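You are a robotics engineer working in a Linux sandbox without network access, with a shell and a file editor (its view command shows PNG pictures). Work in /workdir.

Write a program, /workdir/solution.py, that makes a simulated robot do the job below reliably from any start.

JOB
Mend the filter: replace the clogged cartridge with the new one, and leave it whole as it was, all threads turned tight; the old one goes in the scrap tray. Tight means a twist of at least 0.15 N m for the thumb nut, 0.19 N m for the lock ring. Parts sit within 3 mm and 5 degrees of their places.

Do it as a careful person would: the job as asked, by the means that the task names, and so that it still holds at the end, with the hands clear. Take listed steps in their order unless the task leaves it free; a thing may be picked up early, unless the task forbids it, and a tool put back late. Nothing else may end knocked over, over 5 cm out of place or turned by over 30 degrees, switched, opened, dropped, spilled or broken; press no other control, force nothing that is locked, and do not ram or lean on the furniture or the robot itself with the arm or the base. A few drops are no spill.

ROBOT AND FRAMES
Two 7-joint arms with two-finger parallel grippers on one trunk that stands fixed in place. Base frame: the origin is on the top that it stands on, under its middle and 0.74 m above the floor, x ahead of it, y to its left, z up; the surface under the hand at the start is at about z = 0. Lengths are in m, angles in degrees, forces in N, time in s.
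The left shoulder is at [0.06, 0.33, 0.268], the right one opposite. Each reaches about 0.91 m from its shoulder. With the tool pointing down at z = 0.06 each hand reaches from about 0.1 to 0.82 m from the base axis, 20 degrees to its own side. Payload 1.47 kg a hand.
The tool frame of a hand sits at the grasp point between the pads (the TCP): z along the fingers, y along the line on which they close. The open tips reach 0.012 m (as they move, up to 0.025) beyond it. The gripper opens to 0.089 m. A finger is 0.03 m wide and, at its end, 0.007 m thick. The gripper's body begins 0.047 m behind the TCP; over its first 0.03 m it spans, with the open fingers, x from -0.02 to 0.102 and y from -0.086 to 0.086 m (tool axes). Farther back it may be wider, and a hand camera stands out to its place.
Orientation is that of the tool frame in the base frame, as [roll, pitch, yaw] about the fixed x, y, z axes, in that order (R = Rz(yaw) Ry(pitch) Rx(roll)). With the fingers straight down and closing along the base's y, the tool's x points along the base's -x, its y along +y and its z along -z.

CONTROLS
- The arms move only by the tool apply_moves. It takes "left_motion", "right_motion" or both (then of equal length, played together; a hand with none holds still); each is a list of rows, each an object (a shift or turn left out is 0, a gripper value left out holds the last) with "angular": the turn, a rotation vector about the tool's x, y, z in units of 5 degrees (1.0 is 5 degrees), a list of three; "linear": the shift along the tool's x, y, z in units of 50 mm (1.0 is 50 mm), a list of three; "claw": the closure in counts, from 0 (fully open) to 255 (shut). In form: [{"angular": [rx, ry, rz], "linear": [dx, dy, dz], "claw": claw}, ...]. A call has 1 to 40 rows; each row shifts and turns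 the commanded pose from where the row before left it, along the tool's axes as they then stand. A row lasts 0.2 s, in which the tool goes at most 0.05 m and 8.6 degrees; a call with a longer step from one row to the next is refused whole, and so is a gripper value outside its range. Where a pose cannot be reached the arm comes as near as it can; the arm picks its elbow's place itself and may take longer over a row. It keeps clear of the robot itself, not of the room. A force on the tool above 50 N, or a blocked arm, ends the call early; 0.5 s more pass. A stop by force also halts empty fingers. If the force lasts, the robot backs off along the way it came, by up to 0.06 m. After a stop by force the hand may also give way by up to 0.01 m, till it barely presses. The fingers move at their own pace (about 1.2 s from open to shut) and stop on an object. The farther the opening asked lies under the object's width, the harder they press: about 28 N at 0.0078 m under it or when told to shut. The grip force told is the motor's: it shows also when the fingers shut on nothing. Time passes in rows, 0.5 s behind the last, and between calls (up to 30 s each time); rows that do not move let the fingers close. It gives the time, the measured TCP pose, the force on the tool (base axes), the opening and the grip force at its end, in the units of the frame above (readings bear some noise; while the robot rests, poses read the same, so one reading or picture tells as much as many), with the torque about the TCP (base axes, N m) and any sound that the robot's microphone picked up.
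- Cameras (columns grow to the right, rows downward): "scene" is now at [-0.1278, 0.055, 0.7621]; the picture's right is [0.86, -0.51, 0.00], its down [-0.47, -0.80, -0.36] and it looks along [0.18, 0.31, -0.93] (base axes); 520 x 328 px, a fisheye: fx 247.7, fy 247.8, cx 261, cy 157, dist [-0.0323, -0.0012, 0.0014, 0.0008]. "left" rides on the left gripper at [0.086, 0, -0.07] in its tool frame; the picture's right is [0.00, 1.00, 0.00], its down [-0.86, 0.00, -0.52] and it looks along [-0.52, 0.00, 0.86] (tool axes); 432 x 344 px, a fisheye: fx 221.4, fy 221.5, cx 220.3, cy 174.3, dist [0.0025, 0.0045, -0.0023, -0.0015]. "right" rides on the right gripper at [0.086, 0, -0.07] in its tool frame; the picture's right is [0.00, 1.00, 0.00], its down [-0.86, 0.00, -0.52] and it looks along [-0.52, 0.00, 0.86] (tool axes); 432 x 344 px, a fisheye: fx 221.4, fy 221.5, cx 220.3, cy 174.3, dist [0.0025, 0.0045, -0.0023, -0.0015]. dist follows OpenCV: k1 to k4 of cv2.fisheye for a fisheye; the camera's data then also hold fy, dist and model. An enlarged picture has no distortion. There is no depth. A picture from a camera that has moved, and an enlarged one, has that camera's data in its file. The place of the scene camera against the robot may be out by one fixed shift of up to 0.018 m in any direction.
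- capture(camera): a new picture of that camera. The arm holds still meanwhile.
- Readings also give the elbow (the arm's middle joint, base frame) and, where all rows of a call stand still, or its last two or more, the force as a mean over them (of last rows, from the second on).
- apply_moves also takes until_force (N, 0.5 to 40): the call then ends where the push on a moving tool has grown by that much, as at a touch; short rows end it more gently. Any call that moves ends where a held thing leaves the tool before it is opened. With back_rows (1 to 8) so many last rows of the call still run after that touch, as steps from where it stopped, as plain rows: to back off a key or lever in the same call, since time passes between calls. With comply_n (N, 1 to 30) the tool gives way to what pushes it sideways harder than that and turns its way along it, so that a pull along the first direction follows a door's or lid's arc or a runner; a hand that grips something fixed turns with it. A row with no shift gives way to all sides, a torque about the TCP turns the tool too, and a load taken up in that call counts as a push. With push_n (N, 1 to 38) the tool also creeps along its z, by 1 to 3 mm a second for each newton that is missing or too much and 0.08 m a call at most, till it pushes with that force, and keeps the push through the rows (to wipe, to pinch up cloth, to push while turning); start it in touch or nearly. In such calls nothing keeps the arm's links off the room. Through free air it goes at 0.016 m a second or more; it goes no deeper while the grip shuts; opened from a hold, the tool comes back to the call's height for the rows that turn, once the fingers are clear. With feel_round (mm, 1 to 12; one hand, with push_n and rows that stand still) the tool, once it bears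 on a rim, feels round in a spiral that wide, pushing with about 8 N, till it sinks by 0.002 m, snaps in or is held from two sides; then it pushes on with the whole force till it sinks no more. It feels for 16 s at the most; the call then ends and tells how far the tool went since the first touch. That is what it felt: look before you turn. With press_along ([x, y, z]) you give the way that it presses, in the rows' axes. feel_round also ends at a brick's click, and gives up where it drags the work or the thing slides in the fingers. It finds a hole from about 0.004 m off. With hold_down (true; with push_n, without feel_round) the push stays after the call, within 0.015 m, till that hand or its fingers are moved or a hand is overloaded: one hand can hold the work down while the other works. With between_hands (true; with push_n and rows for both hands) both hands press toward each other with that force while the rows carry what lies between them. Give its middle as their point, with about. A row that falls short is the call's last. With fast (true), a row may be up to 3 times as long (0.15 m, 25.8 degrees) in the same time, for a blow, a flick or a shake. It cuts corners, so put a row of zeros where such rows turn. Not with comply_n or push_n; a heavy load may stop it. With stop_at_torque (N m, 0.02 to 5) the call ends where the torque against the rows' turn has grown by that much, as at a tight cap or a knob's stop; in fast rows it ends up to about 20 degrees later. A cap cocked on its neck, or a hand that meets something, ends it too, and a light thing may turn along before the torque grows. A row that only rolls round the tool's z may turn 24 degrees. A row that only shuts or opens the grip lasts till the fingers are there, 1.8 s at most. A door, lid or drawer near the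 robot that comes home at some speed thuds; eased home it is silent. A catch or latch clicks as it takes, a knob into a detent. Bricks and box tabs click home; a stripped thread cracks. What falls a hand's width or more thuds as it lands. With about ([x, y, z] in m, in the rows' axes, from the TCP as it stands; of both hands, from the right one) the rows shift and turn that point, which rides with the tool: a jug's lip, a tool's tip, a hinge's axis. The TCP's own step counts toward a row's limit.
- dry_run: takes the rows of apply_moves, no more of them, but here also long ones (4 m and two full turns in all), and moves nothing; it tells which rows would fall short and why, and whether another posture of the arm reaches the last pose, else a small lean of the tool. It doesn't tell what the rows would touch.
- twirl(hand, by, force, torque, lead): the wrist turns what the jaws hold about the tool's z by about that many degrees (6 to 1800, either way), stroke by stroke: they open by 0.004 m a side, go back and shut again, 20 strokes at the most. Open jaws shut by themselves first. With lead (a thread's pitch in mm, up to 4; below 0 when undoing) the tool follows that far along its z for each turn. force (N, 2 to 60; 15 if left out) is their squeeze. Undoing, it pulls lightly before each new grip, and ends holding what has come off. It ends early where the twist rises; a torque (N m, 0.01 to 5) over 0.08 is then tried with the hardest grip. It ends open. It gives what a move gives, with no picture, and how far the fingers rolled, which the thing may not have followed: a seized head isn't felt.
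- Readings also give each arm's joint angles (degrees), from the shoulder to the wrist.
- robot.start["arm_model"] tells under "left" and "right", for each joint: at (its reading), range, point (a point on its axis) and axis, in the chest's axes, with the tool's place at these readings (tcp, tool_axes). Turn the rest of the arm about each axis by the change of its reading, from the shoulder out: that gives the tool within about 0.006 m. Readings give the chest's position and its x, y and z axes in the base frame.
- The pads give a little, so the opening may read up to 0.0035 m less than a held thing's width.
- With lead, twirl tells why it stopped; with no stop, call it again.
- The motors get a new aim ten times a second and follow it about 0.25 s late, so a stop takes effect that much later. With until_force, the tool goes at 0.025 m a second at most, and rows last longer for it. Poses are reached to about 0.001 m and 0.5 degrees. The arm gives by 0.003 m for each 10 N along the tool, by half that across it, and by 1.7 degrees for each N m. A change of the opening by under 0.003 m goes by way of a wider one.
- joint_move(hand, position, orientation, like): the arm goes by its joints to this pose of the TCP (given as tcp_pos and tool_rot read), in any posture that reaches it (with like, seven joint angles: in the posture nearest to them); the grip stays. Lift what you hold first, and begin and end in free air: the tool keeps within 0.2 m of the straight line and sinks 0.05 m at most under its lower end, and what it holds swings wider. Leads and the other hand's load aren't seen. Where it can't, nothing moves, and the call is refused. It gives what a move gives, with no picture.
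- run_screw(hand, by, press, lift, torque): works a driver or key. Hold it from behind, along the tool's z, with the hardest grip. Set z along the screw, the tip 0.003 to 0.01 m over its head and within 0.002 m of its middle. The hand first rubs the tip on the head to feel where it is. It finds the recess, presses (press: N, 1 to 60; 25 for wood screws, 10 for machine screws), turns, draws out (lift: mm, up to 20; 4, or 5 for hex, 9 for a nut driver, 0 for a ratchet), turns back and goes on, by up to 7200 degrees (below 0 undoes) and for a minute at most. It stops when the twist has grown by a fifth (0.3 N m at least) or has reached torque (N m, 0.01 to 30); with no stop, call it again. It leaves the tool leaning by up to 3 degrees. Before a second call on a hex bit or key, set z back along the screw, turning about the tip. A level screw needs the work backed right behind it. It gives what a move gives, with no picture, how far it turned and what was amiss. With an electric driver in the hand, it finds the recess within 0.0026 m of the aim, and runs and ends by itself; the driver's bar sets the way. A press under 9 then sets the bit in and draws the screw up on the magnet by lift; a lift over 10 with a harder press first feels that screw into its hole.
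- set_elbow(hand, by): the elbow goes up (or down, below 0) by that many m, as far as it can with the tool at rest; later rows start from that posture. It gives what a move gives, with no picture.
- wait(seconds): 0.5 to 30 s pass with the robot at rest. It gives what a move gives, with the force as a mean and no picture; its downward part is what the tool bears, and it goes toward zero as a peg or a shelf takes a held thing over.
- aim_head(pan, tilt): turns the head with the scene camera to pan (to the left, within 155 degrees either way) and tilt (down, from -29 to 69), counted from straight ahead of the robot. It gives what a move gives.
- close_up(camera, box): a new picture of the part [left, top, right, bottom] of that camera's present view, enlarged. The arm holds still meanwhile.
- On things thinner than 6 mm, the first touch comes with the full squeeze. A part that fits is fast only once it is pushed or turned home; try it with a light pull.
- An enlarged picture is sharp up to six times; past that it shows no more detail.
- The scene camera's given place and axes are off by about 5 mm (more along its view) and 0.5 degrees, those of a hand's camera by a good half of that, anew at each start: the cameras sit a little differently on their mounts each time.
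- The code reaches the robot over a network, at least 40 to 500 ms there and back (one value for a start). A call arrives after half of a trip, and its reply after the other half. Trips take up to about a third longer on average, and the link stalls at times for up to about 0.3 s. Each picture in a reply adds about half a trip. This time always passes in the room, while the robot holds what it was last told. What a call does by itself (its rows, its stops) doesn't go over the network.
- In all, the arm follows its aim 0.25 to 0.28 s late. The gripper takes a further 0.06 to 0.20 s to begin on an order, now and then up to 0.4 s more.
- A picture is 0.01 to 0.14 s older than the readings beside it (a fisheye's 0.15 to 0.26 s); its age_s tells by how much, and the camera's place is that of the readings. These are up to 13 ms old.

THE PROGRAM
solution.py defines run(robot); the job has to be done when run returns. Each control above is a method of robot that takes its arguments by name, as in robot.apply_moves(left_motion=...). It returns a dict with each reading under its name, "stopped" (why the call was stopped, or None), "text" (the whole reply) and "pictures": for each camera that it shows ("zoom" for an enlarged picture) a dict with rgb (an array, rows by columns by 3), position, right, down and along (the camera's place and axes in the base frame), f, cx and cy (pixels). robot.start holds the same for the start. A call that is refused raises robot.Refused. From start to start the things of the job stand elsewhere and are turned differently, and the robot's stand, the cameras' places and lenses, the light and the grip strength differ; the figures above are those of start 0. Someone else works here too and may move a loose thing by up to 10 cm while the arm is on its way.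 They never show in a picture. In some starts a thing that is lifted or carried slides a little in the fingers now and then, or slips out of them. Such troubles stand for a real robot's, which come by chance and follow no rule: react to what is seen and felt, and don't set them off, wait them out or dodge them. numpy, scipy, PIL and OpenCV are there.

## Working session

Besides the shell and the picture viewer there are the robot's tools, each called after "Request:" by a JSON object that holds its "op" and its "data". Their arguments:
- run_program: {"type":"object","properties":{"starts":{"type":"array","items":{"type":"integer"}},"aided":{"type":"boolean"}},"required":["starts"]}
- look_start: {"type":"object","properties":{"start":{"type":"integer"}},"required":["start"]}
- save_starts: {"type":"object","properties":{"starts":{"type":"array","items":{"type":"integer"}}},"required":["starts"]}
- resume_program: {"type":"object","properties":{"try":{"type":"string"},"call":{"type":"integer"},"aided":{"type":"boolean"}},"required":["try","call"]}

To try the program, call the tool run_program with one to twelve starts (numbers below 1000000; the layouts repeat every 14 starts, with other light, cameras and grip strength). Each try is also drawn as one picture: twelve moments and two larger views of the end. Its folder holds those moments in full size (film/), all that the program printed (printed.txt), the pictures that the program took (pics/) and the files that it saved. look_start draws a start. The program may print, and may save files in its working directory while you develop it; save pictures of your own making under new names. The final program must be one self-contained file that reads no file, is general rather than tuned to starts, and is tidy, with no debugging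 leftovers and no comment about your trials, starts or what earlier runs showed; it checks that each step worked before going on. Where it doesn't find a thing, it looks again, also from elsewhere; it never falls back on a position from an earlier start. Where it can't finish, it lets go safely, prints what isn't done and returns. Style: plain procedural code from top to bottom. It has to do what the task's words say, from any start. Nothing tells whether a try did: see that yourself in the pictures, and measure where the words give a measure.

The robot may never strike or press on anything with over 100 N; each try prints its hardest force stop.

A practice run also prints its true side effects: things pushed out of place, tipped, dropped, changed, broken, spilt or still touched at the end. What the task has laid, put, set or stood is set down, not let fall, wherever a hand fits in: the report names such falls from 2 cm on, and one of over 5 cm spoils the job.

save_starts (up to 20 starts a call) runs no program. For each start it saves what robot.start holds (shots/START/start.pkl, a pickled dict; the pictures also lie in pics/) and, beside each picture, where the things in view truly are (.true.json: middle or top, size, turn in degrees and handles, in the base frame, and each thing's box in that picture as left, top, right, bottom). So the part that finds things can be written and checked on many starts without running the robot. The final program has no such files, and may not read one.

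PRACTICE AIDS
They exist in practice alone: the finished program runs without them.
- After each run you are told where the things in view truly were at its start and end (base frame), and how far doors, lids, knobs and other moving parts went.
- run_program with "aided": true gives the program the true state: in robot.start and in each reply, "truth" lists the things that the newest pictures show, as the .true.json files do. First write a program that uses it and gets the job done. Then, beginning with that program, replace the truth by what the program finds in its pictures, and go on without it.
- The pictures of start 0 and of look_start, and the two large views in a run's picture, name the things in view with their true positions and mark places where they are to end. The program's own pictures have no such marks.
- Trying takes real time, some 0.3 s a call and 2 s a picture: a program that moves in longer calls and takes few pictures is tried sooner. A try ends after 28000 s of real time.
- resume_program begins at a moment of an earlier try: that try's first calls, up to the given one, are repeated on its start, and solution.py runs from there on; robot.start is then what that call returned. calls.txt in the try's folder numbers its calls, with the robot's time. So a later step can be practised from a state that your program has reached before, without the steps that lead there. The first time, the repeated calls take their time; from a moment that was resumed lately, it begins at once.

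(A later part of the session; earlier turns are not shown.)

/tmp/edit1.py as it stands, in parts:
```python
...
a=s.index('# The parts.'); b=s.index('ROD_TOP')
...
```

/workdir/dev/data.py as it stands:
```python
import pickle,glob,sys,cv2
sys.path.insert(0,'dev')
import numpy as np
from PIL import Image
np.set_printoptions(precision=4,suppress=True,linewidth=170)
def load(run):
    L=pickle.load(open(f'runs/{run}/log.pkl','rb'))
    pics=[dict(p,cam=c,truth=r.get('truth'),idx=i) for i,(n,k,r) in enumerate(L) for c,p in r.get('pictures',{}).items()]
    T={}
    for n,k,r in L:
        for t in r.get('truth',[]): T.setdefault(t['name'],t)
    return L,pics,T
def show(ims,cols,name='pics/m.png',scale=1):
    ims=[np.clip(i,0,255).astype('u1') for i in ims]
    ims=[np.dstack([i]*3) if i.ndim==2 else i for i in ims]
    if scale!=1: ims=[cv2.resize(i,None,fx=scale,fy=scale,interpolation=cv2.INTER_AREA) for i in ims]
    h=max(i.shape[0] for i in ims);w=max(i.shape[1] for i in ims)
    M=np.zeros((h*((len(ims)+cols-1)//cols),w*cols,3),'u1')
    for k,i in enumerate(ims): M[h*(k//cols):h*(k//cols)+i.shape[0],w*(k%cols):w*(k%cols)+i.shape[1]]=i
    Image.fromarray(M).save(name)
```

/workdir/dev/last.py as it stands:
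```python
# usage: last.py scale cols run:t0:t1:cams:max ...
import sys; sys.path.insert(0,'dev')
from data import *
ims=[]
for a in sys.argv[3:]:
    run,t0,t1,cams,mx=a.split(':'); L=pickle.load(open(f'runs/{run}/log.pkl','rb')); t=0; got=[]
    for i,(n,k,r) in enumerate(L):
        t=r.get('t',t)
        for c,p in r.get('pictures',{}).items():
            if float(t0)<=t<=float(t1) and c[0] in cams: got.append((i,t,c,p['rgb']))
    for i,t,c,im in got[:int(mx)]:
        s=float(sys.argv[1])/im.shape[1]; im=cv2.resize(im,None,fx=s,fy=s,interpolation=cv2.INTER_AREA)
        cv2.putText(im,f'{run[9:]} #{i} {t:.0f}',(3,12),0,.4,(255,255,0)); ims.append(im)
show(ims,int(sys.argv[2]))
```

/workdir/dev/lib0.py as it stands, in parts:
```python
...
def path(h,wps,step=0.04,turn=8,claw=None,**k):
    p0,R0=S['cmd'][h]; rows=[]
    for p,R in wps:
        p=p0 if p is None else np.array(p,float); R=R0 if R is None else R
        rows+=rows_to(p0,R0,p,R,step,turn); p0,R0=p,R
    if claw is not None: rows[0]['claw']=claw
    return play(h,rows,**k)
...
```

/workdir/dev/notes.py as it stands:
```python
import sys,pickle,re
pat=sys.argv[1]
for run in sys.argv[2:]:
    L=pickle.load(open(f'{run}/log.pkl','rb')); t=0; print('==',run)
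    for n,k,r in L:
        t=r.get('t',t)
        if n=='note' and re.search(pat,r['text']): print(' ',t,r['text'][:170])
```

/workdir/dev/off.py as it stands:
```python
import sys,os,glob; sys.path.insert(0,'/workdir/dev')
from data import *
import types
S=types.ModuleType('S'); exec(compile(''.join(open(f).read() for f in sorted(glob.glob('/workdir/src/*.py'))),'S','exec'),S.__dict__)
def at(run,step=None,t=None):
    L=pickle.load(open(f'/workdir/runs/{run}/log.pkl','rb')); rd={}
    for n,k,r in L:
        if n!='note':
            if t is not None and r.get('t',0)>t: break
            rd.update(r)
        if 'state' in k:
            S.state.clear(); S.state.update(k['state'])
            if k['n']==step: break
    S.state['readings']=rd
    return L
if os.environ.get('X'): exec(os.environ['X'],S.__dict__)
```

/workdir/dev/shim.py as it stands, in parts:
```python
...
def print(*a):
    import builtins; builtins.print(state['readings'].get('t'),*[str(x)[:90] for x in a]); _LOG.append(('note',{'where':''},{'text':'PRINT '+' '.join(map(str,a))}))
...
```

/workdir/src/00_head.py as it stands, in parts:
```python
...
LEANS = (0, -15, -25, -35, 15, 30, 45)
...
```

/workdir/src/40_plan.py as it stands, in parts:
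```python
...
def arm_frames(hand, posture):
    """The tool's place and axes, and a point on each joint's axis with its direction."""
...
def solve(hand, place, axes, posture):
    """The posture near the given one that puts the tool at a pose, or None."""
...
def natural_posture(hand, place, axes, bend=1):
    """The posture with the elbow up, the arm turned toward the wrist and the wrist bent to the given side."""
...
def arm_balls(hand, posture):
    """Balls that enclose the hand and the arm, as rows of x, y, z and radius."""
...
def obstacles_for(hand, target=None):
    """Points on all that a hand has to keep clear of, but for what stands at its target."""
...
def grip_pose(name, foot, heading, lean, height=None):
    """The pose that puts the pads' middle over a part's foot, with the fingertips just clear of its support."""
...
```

```bash
cd /workdir && python dev/trace.py 025_start59 915 1000 "thumb nut"| grep -E "measure|\[thumb" | sed 's/axis\(.....\).*/\1/; s/^.*\(STOP\|\[thumb\|->\)/\1/' | tr '\n' ' '; echo; python dev/trace.py 025_start63 530 612 J| grep -B1 STOP | cut -c1-150; cat > /tmp/t.py <<'EOF'
import sys,time; sys.path.insert(0,'/workdir/dev')
from off import *
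L=at('025_start63',step=4); st=S.state; R=st['room']; W=R[(abs(R[:,2]-.425)<.001)&(abs(R[:,0])<.1)&(R[:,1]>.3)]; print(W.round(3)[::3])
for n,k,r in L:
    if 'blocked' in (r.get('stopped') or ''):
        q=np.array(r['left_joint angles']); B=S.arm_balls('left',q); P=S.arm_frames('left',q)[2]; print(q.round(),(B[:,1]+B[:,3]).max().round(3),P[3].round(3),P[4].round(3))
print(st['arms']['left']['point'],st['arms']['left']['axis'])
L=at('025_start67',step=7); st=S.state; n='new cartridge'; f=st['places'][n]; ob=S.obstacles_for('left',f); print(f)
for l in S.LEANS[:5]:
  o=[]
  for h in range(-180,180,15):
    p,ax=S.grip_pose(n,f,h,l); a=S.natural_posture('left',p+.1*S.UP,ax)
    if a is None or abs(a[6])>135+abs(l)/2: continue
    best=(1,)
    for rise in (0,.03,.06,.1):
        B=S.arm_balls('left',S.solve('left',p+rise*S.UP,ax,a)); d,i=ob.query(B[:,:3]); k=np.argmin(d-B[:,3]); best=min(best,((d-B[:,3])[k].round(3).item(),h,int(k),ob.data[i[k]].round(3).tolist()))
    o.append(best)
  print(l,sorted(o)[-2:])
EOF
python /tmp/t.py; python dev/last.py 400 3 025_start59:921:960:l:2 025_start67:700:740:l:1
```

```text
[thumb  [0.033, 0.002, 0.008] y-80.0 t179] [thumb  [0.034, 0.002, 0.008] y-80.0 t180] -> [ 0.2762  0.2288 -0.    ]  0.66 -> [ 0.2795  0.2239 -0.    ]  0.67 -> [ 0.279   0.2936 -0.    ]  0.58 -> [ 0.4838  0.0928 -0.    ]  0.54 -> [ 0.2834  0.2294 -0.    ]  0.64 -> [ 0.2887  0.2304 -0.    ]  0.15 -> [ 0.2702  0.2208 -0.    ]  0.68 -> [ 0.2745  0.2971 -0.    ]  0.72 -> [ 0.4832  0.0829 -0.    ]  0.51 -> [ 0.3352  0.0865 -0.    ]  0.38 -> [ 0.2805  0.2282 -0.    ]  0.60 -> [ 0.3649  0.1279 -0.    ]  0.31 
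315 552 /lift_clear/move_to_height/move_to p55.0,208.7,59.2 y-78 F-0,0,-1 Tz0.00 w24.7 J80,-18,6,168,7,65,2
316 555 avel/travel/move_to_height/move_to p54.5,209.1,130.5 y-78 F0,-1,-0 Tz-0.03 w15.8 J81,-32,4,163,6,84,4 STOP row 3: the held thing left the tool
--
319 561 vel/travel/move_joints/move_joints p54.9,209.2,430.7 y-92 F-0,0,0 Tz-0.02 w42.9 J89,-60,1,124,1,116,-2
320 564 ch/view_from/travel/travel/move_to p53.9,194.3,334.1 y-92 F-0,-1,0 Tz0.02 w42.9 J89,-68,1,145,1,104,-3 STOP row 6: the arm was blocked (upper 
--
322 569 vel/travel/move_joints/move_joints p54.4,209.1,434.0 y18 F1,-0,0 Tz-0.03 w42.9 J86,-60,2,124,2,116,106
323 572 ch/view_from/travel/travel/move_to p56.1,196.0,322.2 y18 F0,-0,-0 Tz-0.01 w42.9 J86,-69,2,147,2,104,105 STOP row 6: the arm was blocked (upper
--
325 579 vel/travel/move_joints/move_joints p54.4,209.4,442.7 y157 F0,1,-1 Tz0.02 w42.9 J92,-59,0,122,0,117,-110
326 582 ch/view_from/travel/travel/move_to p55.2,197.0,340.0 y158 F-0,0,-0 Tz-0.01 w42.9 J92,-68,0,143,-0,105,-110 STOP row 6: the arm was blocked (up
[[-0.088  0.637  0.425]
 [-0.052  0.638  0.425]
 [-0.016  0.638  0.425]
 [ 0.02   0.639  0.425]
 [ 0.056  0.64   0.425]
 [ 0.092  0.641  0.425]]
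[ 89. -68.   1. 145.   1. 104.  -3.] 0.643 [0.054 0.583 0.425] [0.054 0.268 0.581]
[ 86. -69.   2. 147.   2. 104. 105.] 0.644 [0.042 0.584 0.422] [0.054 0.267 0.571]
[  92.  -68.    0.  143.   -0.  105. -110.] 0.642 [0.069 0.582 0.426] [0.057 0.27  0.588]
[ 60. -69.  -4. 168.  22.  42. -37.] 0.612 [-0.065  0.552  0.421] [0.12  0.255 0.447]
[ 66. -70.  -4. 171.   6.  34. -14.] 0.626 [-0.042  0.566  0.418] [0.11  0.25  0.425]
[ 64. -63. -16. 168.  22.  39. -53.] 0.61 [-0.033  0.55   0.445] [0.157 0.256 0.427]
[[ 0.06    0.33    0.    ]
 [ 0.06    0.33    0.    ]
 [-0.0064  0.2227  0.2645]
 [ 0.0371  0.2445  0.2842]
 [ 0.3349  0.4029  0.3817]
 [ 0.3349  0.4029  0.3817]
 [ 0.4002  0.4418  0.2848]] [[ 0.      0.     -1.    ]
 [-0.8501  0.5266  0.    ]
 [ 0.2267  0.3661 -0.9025]
 [-0.5117  0.8332  0.2094]
 [-0.8575 -0.5105 -0.0639]
 [-0.5116  0.8592 -0.0001]
 [-0.0001  0.      1.    ]]
[0.088 0.048 0.   ]
0 [(-0.0, 45, 7, [0.075, 0.026, 0.1]), (0.003, -120, 7, [0.075, 0.026, 0.1])]
-15 [(0.009, 45, 6, [0.167, -0.01, 0.102]), (0.015, 60, 5, [0.146, 0.027, 0.035])]Traceback (most recent call last):
  File "/tmp/t.py", line 16, in <module>
    B=S.arm_balls('left',S.solve('left',p+rise*S.UP,ax,a)); d,i=ob.query(B[:,:3]); k=np.argmin(d-B[:,3]); best=min(best,((d-B[:,3])[k].round(3).item(),h,int(k),ob.data[i[k]].round(3).tolist()))
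  File "S", line 600, in arm_balls
  File "S", line 564, in arm_frames
TypeError: unsupported operand type(s) for -: 'NoneType' and 'float'
```

View /workdir/pics/m.png

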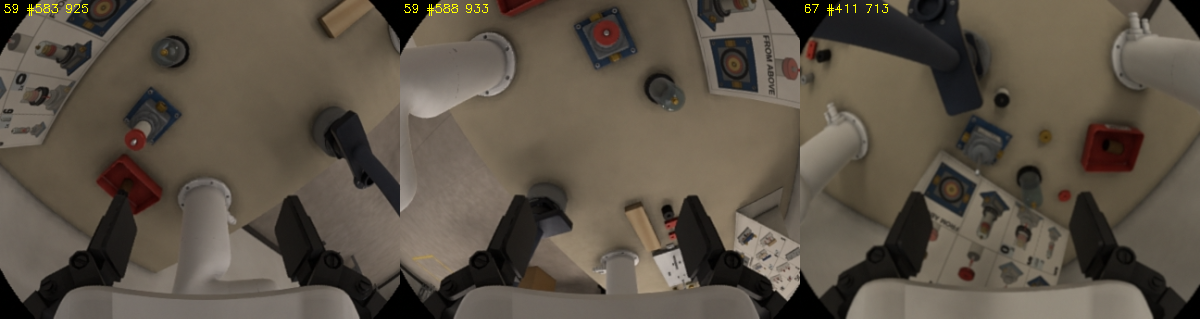

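```bash
cd /workdir && python dev/trace.py 025_start67 655 713 | grep -E "measure|travel/move_to " | sed 's/axis\(.....\).*/\1/' | cut -c1-110; python dev/trace.py 024_start53 585 616 | grep -E "measure|travel/move_to " | sed 's/axis\(.....\).*/\1/' | cut -c1-110; python dev/notes.py 'REFUSED' runs/025_* | cut -c1-70 | tr '\n' ' ' | sed 's/REFUSED it found no way there; nothing moved//g'; echo; python - <<'EOF'
import pickle,glob
for run in sorted(glob.glob('/workdir/runs/0[12]*')):
    try: L=pickle.load(open(run+'/log.pkl','rb'))
    except Exception: continue
    for n,k,r in L:
        if 'left the tool' in (r.get('stopped') or '') and 'where' in k and 'claw' not in str(k.get('left_motion')): print(run[-11:],r['t'],k['where'][-60:],r['left_tcp_pos'],r['stopped'][:18])
EOF
python dev/trace.py 025_start56 975 1000 "filter bowl" "lock ring"| cut -c1-190; python dev/last.py 300 4 025_start67:655:690:lz:4 025_start56:984:987:z:1 025_start63:696:700:z:1 024_start53:595:616:z:2
```

```text
358 661 ake/approach/travel/travel/move_to p88.0,48.0,94.7 y-127 F0,0,0 Tz0.02 w88.8
     measure new cartridge guess [0.088 0.048 0.   ] -> [ 0.0808  0.0586 -0.    ]  0.14
     measure new cartridge guess [ 0.081  0.049 -0.   ] -> [0.0801 0.0561 0.    ]  0.65
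     measure new cartridge guess [ 0.291  0.015 -0.   ] -> [ 0.2999  0.0256 -0.    ]  0.34
     measure new cartridge guess [0.175 0.095 0.   ] -> [0.1859 0.0981 0.    ]  0.45
     measure new cartridge guess [0.089 0.051 0.   ] -> [0.0781 0.0554 0.    ]  0.49
     measure new cartridge guess [ 0.267  0.016 -0.   ] -> [ 0.2712  0.0192 -0.    ]  0.28
     measure new cartridge guess [ 0.211 -0.006 -0.   ] -> [ 0.2037  0.0021 -0.    ]  0.37
     measure new cartridge guess [0.083 0.047 0.   ] -> [0.0929 0.0389 0.    ]  0.56
     measure new cartridge guess [0.167 0.106 0.   ] -> [0.1779 0.1006 0.    ]  0.45
     measure new cartridge guess [ 0.15  -0.047  0.   ] -> [ 0.152  -0.0459  0.    ]  0.35
     measure new cartridge guess [0.097 0.14  0.   ] -> [0.0966 0.1395 0.    ]  1.05
     measure new cartridge guess [0.326 0.103 0.   ] -> [ 0.3321  0.1094 -0.    ]  0.31
     measure new cartridge guess [ 0.276  0.121 -0.   ] -> [ 0.2676  0.1195 -0.    ]  0.28
369 601 ake/approach/travel/travel/move_to p97.7,137.3,94.2 y-70 F0,0,-0 Tz-0.01 w88.7
     measure new cartridge guess [0.0966 0.1395 0.    ] -> [0.0965 0.1381 0.    ]  0.99
== runs/025_start56   921.6    922.8    924.1    925.7    925.7    927.5    928.9    930.4    930.4    932.3    933.7    935.2  == runs/025_start57   579.6    580.9    582.4    584.0    584.0    586.1    587.5    589.2    589.2    591.0    592.3  == runs/025_start59 == runs/025_start60   783.2    784.9    786.8    788.9    1087.7    1089.5    1091.3    1093.5  == runs/025_start62 == runs/025_start63   673.0    674.4    675.9    677.6    677.6    679.9    681.5    683.4    730.4    731.8    733.5    735.4  == runs/025_start66 == runs/025_start67 
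/020_start5 639.4 start_nut/take/approach/travel [0.2049, 0.0524, 0.1795] stopped (left hand
025_start56 518.7 set_aside/take/lift_clear/move_to_height/move_to/move/play [0.2761, 0.2593, 0.1617] stopped in row 9 (
025_start63 554.9 ench/set_down/travel/travel/move_to_height/move_to/move/play [0.0545, 0.2091, 0.1305] stopped in row 3 (
638 982 slip_on/move_to_height/move_to p278.1,260.7,125.8 y-148 F0,-0,1 Tz-0.01 w41.6 STOP row 31: touch [filter [0.277, 0.26, 0.104] y-118.0 t0] [lock r [0.277, 0.26, 0.059] y-105.0 t0]
639 983 let_go/set_opening p278.1,260.7,125.8 y-148 F-1,1,-0 Tz-0.02 w59.8
640 985 let_go/move_to p275.6,261.4,204.1 y-148 F-1,0,-1 Tz-0.02 w59.8
     measure bowl guess [0.277  0.2602 0.052 ] -> [0.2931 0.2723 0.052 ] axis 1.02 [ 0.88  0.46 -0.1 ] [0.277  0.2602 0.    ] shift [0.0005 0.001  0.0017]
     PRINT Trying again: the bowl does not sit right.
644 988 vel/travel/move_joints/move_joints p276.8,260.7,205.2 y-148 F-0,0,0 Tz-0.01 w59.8
645 990 fetch/take/approach/set_opening p276.7,260.8,205.0 y-148 F0,1,1 Tz0.02 w61.6
     measure bowl guess [0.277  0.2602 0.052 ] -> [0.2933 0.2725 0.052 ] axis 0.92 [ 0.88  0.46 -0.1 ] [0.277  0.2602 0.    ] shift [0.0005 0.001  0.0017]
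649 996 fetch/take/settle/move_to p276.5,259.7,124.4 y-148 F0,0,0 Tz-0.02 w61.6
650 996 fetch/take/settle/move_to p276.4,259.8,124.5 y-148 F0,0,0 Tz0.00 w61.6
651 997 fetch/take/settle/move_to p276.9,260.6,125.5 y-148 F0,-0,0 Tz-0.01 w61.6
652 998 fetch/take/set_opening p276.9,260.6,125.5 y-148 F0,-0,0 Tz-0.03 w41.9 [filter [0.277, 0.26, 0.104] y-119.0 t0]
```

View /workdir/pics/m.png

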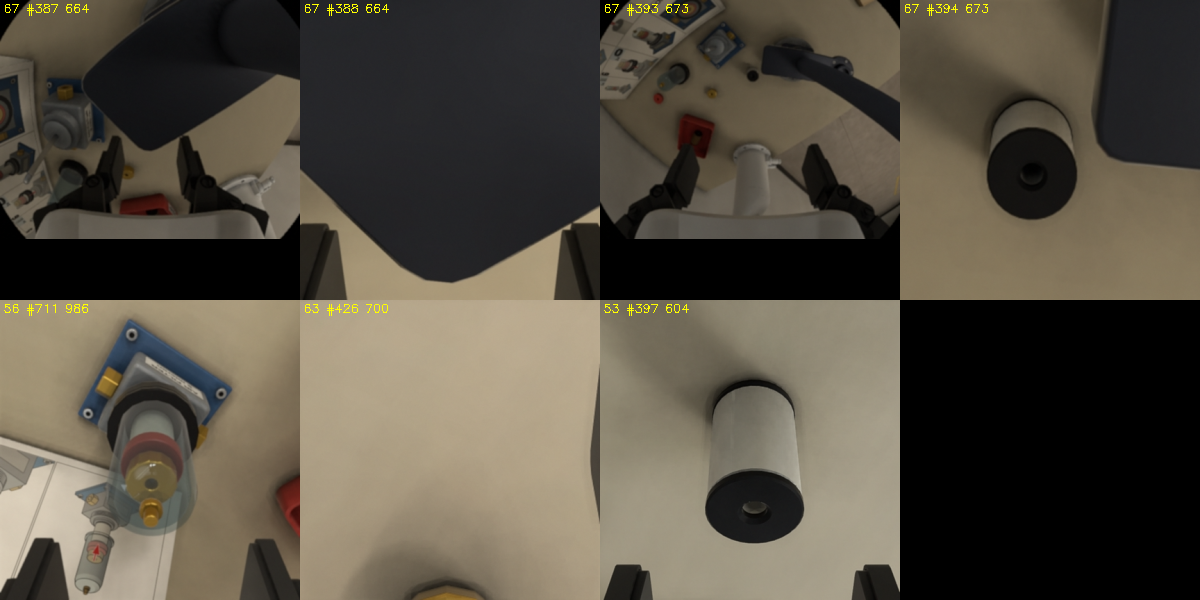

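```bash
cd /workdir && python dev/trace.py 025_start67 640 740 cartridge | grep -E "\[cartri" | cut -c1-170; python dev/trace.py 024_start53 560 610 cartridge | grep -E "\[cartri|measure" | cut -c1-150; python dev/trace.py 025_start56 915 945 J | grep -v "PRINT\|REFUSED" | cut -c1-130;  python dev/trace.py 025_start60 776 800 J | grep -v "PRINT\|REFUSED" | cut -c1-130
```

```text
346 640 set_down/let_go/set_opening p250.6,249.7,33.1 y-27 F-0,0,0 Tz-0.02 w61.6 [cartri [0.086, 0.048, 0.022] y-67.0 t0]
343 563 set_down/move_to p246.3,250.4,43.9 y-22 F-0,0,0 Tz0.00 w26.3 STOP row 12: touch [cartri [0.086, 0.048, 0.022] y-67.0 t0]
     measure old cartridge guess [0.2437 0.2514 0.004 ] -> [0.2437 0.2514 0.004 ] axis 1.07 [0. 0. 1.] [ 0.1675 -0.0124  0.    ] shift [ 0.0017 -0.001
356 582 ake/approach/travel/travel/move_to p84.8,51.8,93.7 y-111 F-0,-0,0 Tz-0.01 w88.3 [cartri [0.093, 0.11, 0.022] y-67.0 t0]
357 583 fetch/take/approach/set_opening p84.7,52.2,93.5 y-111 F-0,0,0 Tz0.01 w46.0 [cartri [0.096, 0.138, 0.022] y-66.0 t0]
     measure new cartridge guess [0.084 0.052 0.   ] -> [ 0.0936  0.0524 -0.    ] axis 0.08 [-0.22 -0.98  0.  ] [ 0.1675 -0.0124  0.    ] shift [ 0.00
     measure new cartridge guess [0.097 0.14  0.   ] -> [0.0966 0.1395 0.    ] axis 1.05 [0. 0. 1.] [ 0.1675 -0.0124  0.    ] shift [ 0.0017 -0.0011 -
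     measure new cartridge guess [0.326 0.103 0.   ] -> [ 0.3321  0.1094 -0.    ] axis 0.31 [0.91 0.42 0.  ] [ 0.1675 -0.0124  0.    ] shift [ 0.0017 
     measure new cartridge guess [ 0.276  0.121 -0.   ] -> [ 0.2676  0.1195 -0.    ] axis 0.28 [ 0.62 -0.79  0.  ] [ 0.1675 -0.0124  0.    ] shift [ 0
     measure new cartridge guess [0.0966 0.1395 0.    ] -> [0.0965 0.1381 0.    ] axis 0.99 [0. 0. 1.] [ 0.1675 -0.0124  0.    ] shift [ 0.0017 -0.001
599 916 fetch/take/move_to p168.4,93.2,35.1 y-122 F-0,0,-0 Tz0.03 w62.5 J76,5,5,149,-27,56,-19
600 918 fetch/take/set_opening p168.5,93.3,35.3 y-122 F0,1,0 Tz-0.03 w41.6 J76,5,5,150,-27,56,-19
601 920 /lift_clear/move_to_height/move_to p169.2,93.7,66.7 y-122 F-0,0,-1 Tz0.01 w41.6 J76,-1,6,149,-25,62,-23
602 922 avel/travel/move_to_height/move_to p169.1,93.9,130.7 y-122 F0,0,-1 Tz0.01 w41.6 J81,-10,2,147,-22,73,-28
603 923 avel/travel/move_to_height/move_to p169.3,94.3,150.0 y-122 F0,1,-1 Tz0.02 w41.6 J81,-13,3,146,-21,77,-29
604 924 avel/travel/move_to_height/move_to p170.6,93.5,189.8 y-122 F-1,-0,-0 Tz0.00 w41.6 J80,-17,3,142,-20,83,-32
605 926 avel/travel/move_to_height/move_to p170.4,93.2,247.6 y-122 F0,-0,-1 Tz0.02 w41.6 J80,-20,4,136,-20,93,-35
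606 928 avel/travel/move_to_height/move_to p170.3,93.9,267.8 y-122 F0,0,-1 Tz0.02 w41.6 J80,-21,4,133,-20,96,-36
607 929 avel/travel/move_to_height/move_to p170.8,95.0,308.7 y-122 F-0,0,-1 Tz-0.03 w41.6 J79,-22,5,127,-20,102,-39
608 930 avel/travel/move_to_height/move_to p170.1,96.0,368.1 y-122 F1,-1,-1 Tz0.01 w41.6 J81,-22,4,118,-20,112,-41
609 932 avel/travel/move_to_height/move_to p170.5,96.4,388.2 y-122 F0,0,-1 Tz-0.01 w41.6 J80,-22,5,114,-21,115,-42
610 934 avel/travel/move_to_height/move_to p170.8,93.1,430.5 y-122 F0,1,-0 Tz0.00 w41.6 J80,-19,6,105,-22,121,-45
611 935 avel/travel/move_to_height/move_to p171.6,92.2,489.0 y-122 F-0,-0,-1 Tz-0.02 w41.6 J79,-15,7,91,-24,130,-49
612 938 vel/travel/move_joints/move_joints p163.0,113.7,459.8 y-151 F1,-1,-0 Tz0.00 w41.6 J58,-14,3,92,4,132,-90
613 939 vel/travel/move_joints/move_joints p172.8,103.7,489.6 y177 F2,0,0 Tz-0.01 w41.6 J39,-13,-3,94,32,135,-131
614 942 nch/set_down/travel/travel/move_to p171.5,105.3,144.9 y178 F-0,1,-2 Tz-0.03 w41.6 J39,-6,0,143,26,83,-155
615 945 etch/set_on_bench/set_down/move_to p170.5,103.2,101.2 y178 F-0,0,-1 Tz-0.02 w41.6 J40,0,1,145,27,75,-158
415 777 fetch/take/move_to p307.4,133.7,29.9 y-134 F0,0,-0 Tz-0.01 w45.4 J56,5,0,152,-52,45,-33
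416 779 fetch/take/set_opening p307.5,133.8,29.8 y-134 F-1,-1,0 Tz0.01 w26.2 J56,5,0,153,-53,44,-32
417 781 /lift_clear/move_to_height/move_to p308.3,135.0,59.7 y-134 F0,0,-0 Tz0.00 w26.2 J56,-2,1,153,-48,48,-38
418 783 avel/travel/move_to_height/move_to p308.8,133.4,129.7 y-134 F1,0,0 Tz-0.03 w26.2 J57,-14,2,152,-40,59,-49
419 785 avel/travel/move_to_height/move_to p309.3,134.7,149.0 y-134 F0,-1,-0 Tz0.00 w26.2 J57,-17,2,151,-38,62,-51
420 787 avel/travel/move_to_height/move_to p307.4,135.1,187.7 y-134 F-1,1,-0 Tz0.03 w26.2 J60,-21,0,148,-36,68,-55
421 789 avel/travel/move_to_height/move_to p307.2,134.8,248.3 y-134 F-1,-1,-1 Tz0.02 w26.2 J60,-26,1,142,-33,78,-61
422 792 vel/travel/move_joints/move_joints p324.3,320.9,208.1 y-95 F-0,0,-0 Tz0.02 w26.2 J1,-22,-0,140,2,82,-96
423 794 vel/travel/move_joints/move_joints p324.6,504.5,248.8 y-59 F0,-0,-0 Tz-0.02 w26.2 J-58,-17,-3,137,37,87,-131
424 796 nch/set_down/travel/travel/move_to p323.9,506.5,100.9 y-58 F-1,0,0 Tz-0.01 w26.2 J-55,0,-3,146,43,66,-147
425 799 etch/set_on_bench/set_down/move_to p323.1,503.8,55.5 y-59 F0,1,-0 Tz-0.04 w26.2 J-54,8,-3,146,47,60,-153
```

```bash
cd /workdir && cat build.sh && wc -l src/*.py && cat src/00_head.py src/10_geom.py
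```

```text
#!/bin/sh
cd /workdir; cat src/*.py > solution.py
[ "$1" = final ] || cat dev/shim.py >> solution.py
python -m py_compile solution.py && wc -l solution.py
   86 src/00_head.py
   44 src/10_geom.py
  307 src/20_pics.py
  111 src/30_robot.py
  315 src/40_plan.py
  210 src/50_look.py
  417 src/60_work.py
 1490 total
"""Replace the clogged cartridge of the air filter.

The lock ring is turned with a slanted grip from the side; the bowl, which carries the loose ring on its
flange, the thumb nut, the baffle disc and the cartridges are handled from above.
Lengths are in metres, angles in degrees, places in the base frame.
"""
from contextlib import suppress
from functools import cache
from itertools import product

import cv2
import numpy as np
from scipy import ndimage
from scipy.optimize import least_squares
from scipy.spatial import cKDTree
from scipy.spatial.transform import Rotation

HANDS = ("left", "right")
UP = np.array([0.0, 0.0, 1.0])

# The hand: its widest opening, the arm's give per newton, the pads' middle beyond the TCP, the camera's place,
# the joint angles within which the arm keeps its posture, shoulder and elbow angles at which the wrist
# can swing round high above the bench, and balls that enclose the hand.
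WIDEST = 0.089
GIVE = np.array([0.00015, 0.00015, 0.0003])
PAD_MIDDLE = 0.012
HAND_CAMERA = np.array([0.086, 0.0, -0.07])
EASY_RANGE = np.array([160, 60, 160, 167, 160, 100, 161])
RAISED_ARMS = ((-45, 135), (-20, 100), (-45, 105))
HAND_BALLS = np.array(
    [(0, side * y, z, radius) for side in (-1, 1)
     for y, z, radius in ((0.025, 0.005, 0.016), (0.045, -0.025, 0.018), (0.066, -0.06, 0.022), (0.02, -0.08, 0.035))]
    + [(0.092, 0, -0.084, 0.021), (0.055, 0, -0.11, 0.018), (-0.038, 0, -0.1, 0.025), (0, 0, -0.135, 0.053)])

# The leans that a grip from above may have, the two between which a fallen part is tipped up,
# and how far a part may slide down in the fingers and still be held.
LEANS = (0, -15, -25, -35, 15, 30, 45)
TIP_LEANS = (-35, 45)
SLIDE = 0.025

# The parts. Heights count from a part's foot, which lies at "seat" in the whole filter; "grip" is the TCP's height.
# In pictures a part is known by its "shape", cylinders (radius, from, to), and its "marks" (material, radius, from, to, weight).
# "tilts" are the ways it can come to rest, each with how clearly its edges then show; it may also be PROPPED
# against something. An "even" part has no upside down.
CARTRIDGE = {"width": 0.026, "radius": 0.013, "height": 0.044, "seat": 0.057, "grip": 0.04,
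             "shape": ((0.0128, 0.003, 0.041), (0.0127, 0, 0.003), (0.0127, 0.041, 0.044), (0.0043, 0, 0.044)),
             "tilts": {0: 0.72, 90: 0.68}, "even": True}
PARTS = {
    "bowl": {"width": 0.042, "radius": 0.029, "height": 0.103, "seat": 0.052, "grip": 0.073,
             "shape": ((0.021, 0.015, 0.0735), (0.0047, 0.092, 0.0957), (0.003, 0.0957, 0.1018)), "dome": 0.0735,
             "marks": (("dark", 0.025, 0.002, 0.045, 1), ("glass", 0.015, 0.06, 0.065, 0.8), ("brass", 0.001, 0.093, 0.098, 0.5)),
             "tilts": {0: 0.55, 96: 0.3}, "even": False},
    "thumb nut": {"width": 0.025, "radius": 0.013, "height": 0.015, "seat": 0.111, "grip": 0.0275,
                  "shape": ((0.012, 0.0046, 0.0146), (0.0067, 0, 0.0046), (0.0032, 0, 0.015)),
                  "marks": (("brass", 0.008, 0.009, 0.01, 1),), "tilts": {0: 0.75, 90: 0.62, 180: 0.6}, "even": False},
    "baffle disc": {"width": 0.032, "radius": 0.016, "height": 0.01, "seat": 0.101, "grip": 0.026,
                    "shape": ((0.0155, 0, 0.01), (0.0045, 0, 0.01)),
                    "marks": (("red", 0.011, 0.005, 0.005, 1),), "tilts": {0: 0.75, 90: 0.7}, "even": True},
    "old cartridge": dict(CARTRIDGE, marks=(("brown", 0.007, 0.007, 0.037, 1), ("dark", 0.009, 0.002, 0.042, 0.5))),
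    "new cartridge": dict(CARTRIDGE, marks=(("paper", 0.007, 0.007, 0.037, 1), ("dark", 0.009, 0.002, 0.042, 0.5))),
}
PROPPED = dict.fromkeys((30, 45, 60, 120, 135, 150), 0.76)
SEEN, SURE = 0.55, 0.8
ROD_TOP = 0.122
TRAY_FLOOR = 0.004
SCREW = np.array([0.03825, 0.0332, 0.0075])

# The threads: the TCP's height on the tight part, the thread's length in degrees, the twist to tighten with,
# the angle of the last firm turn after that twist is met, and the degrees per row while the part runs free.
THREADS = {
    "lock ring": {"width": 0.0565, "grip": 0.068, "pitch": 0.002, "length": 1080, "twist": 0.3, "nip": 12, "pace": 6},
    "thumb nut": {"width": 0.025, "grip": 0.1385, "pitch": 0.001, "length": 2160, "twist": 0.18, "nip": 45, "pace": 20},
}
RING_GRIP = THREADS["lock ring"]["grip"]
NUT_STROKE = 3 * 360 / 14

# The map of the bench.
CELL = 0.004
GRID = np.stack(np.meshgrid(np.arange(-0.3, 0.9, CELL), np.arange(-0.8, 0.8, CELL), indexing="ij"), -1)

# What the program knows at the moment: readings, aims, the map and the places of the things.
state = {}


class Setback(Exception):
    """A step went wrong in a way that another attempt may mend."""


# ---------------------------------------------------------------- geometry

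def turn_z(angle):
    return Rotation.from_euler("z", angle, degrees=True).as_matrix()


def tool_axes(heading, lean=0.0):
    """Fingers down, the camera's side toward heading; with a lean the fingers point toward heading too."""
    return Rotation.from_euler("yz", [-lean, heading], degrees=True).as_matrix() @ np.diag([1.0, -1.0, -1.0])


def tilted(tilt, yaw):
    return Rotation.from_euler("yz", [tilt, yaw], degrees=True).apply(UP)


def at_height(place, z):
    return np.array([place[0], place[1], z])


def apart(places, place):
    return np.linalg.norm(np.asarray(places)[..., :2] - np.asarray(place)[:2], axis=-1)


def bearing(vector):
    return np.degrees(np.arctan2(vector[1], vector[0]))


def wrap(angle):
    return (angle + 180.0) % 360.0 - 180.0


def unit(vectors):
    return vectors / (np.linalg.norm(vectors, axis=-1, keepdims=True) + 1e-12)


def circle(radius, z=0.0, count=12):
    angles = np.arange(count) * 2 * np.pi / count
    return np.stack([radius * np.cos(angles), radius * np.sin(angles), np.full(count, z)], -1)


def lattice(xs, ys, zs):
    return np.array([(x, y, z) for x in xs for y in ys for z in zs], float)
```

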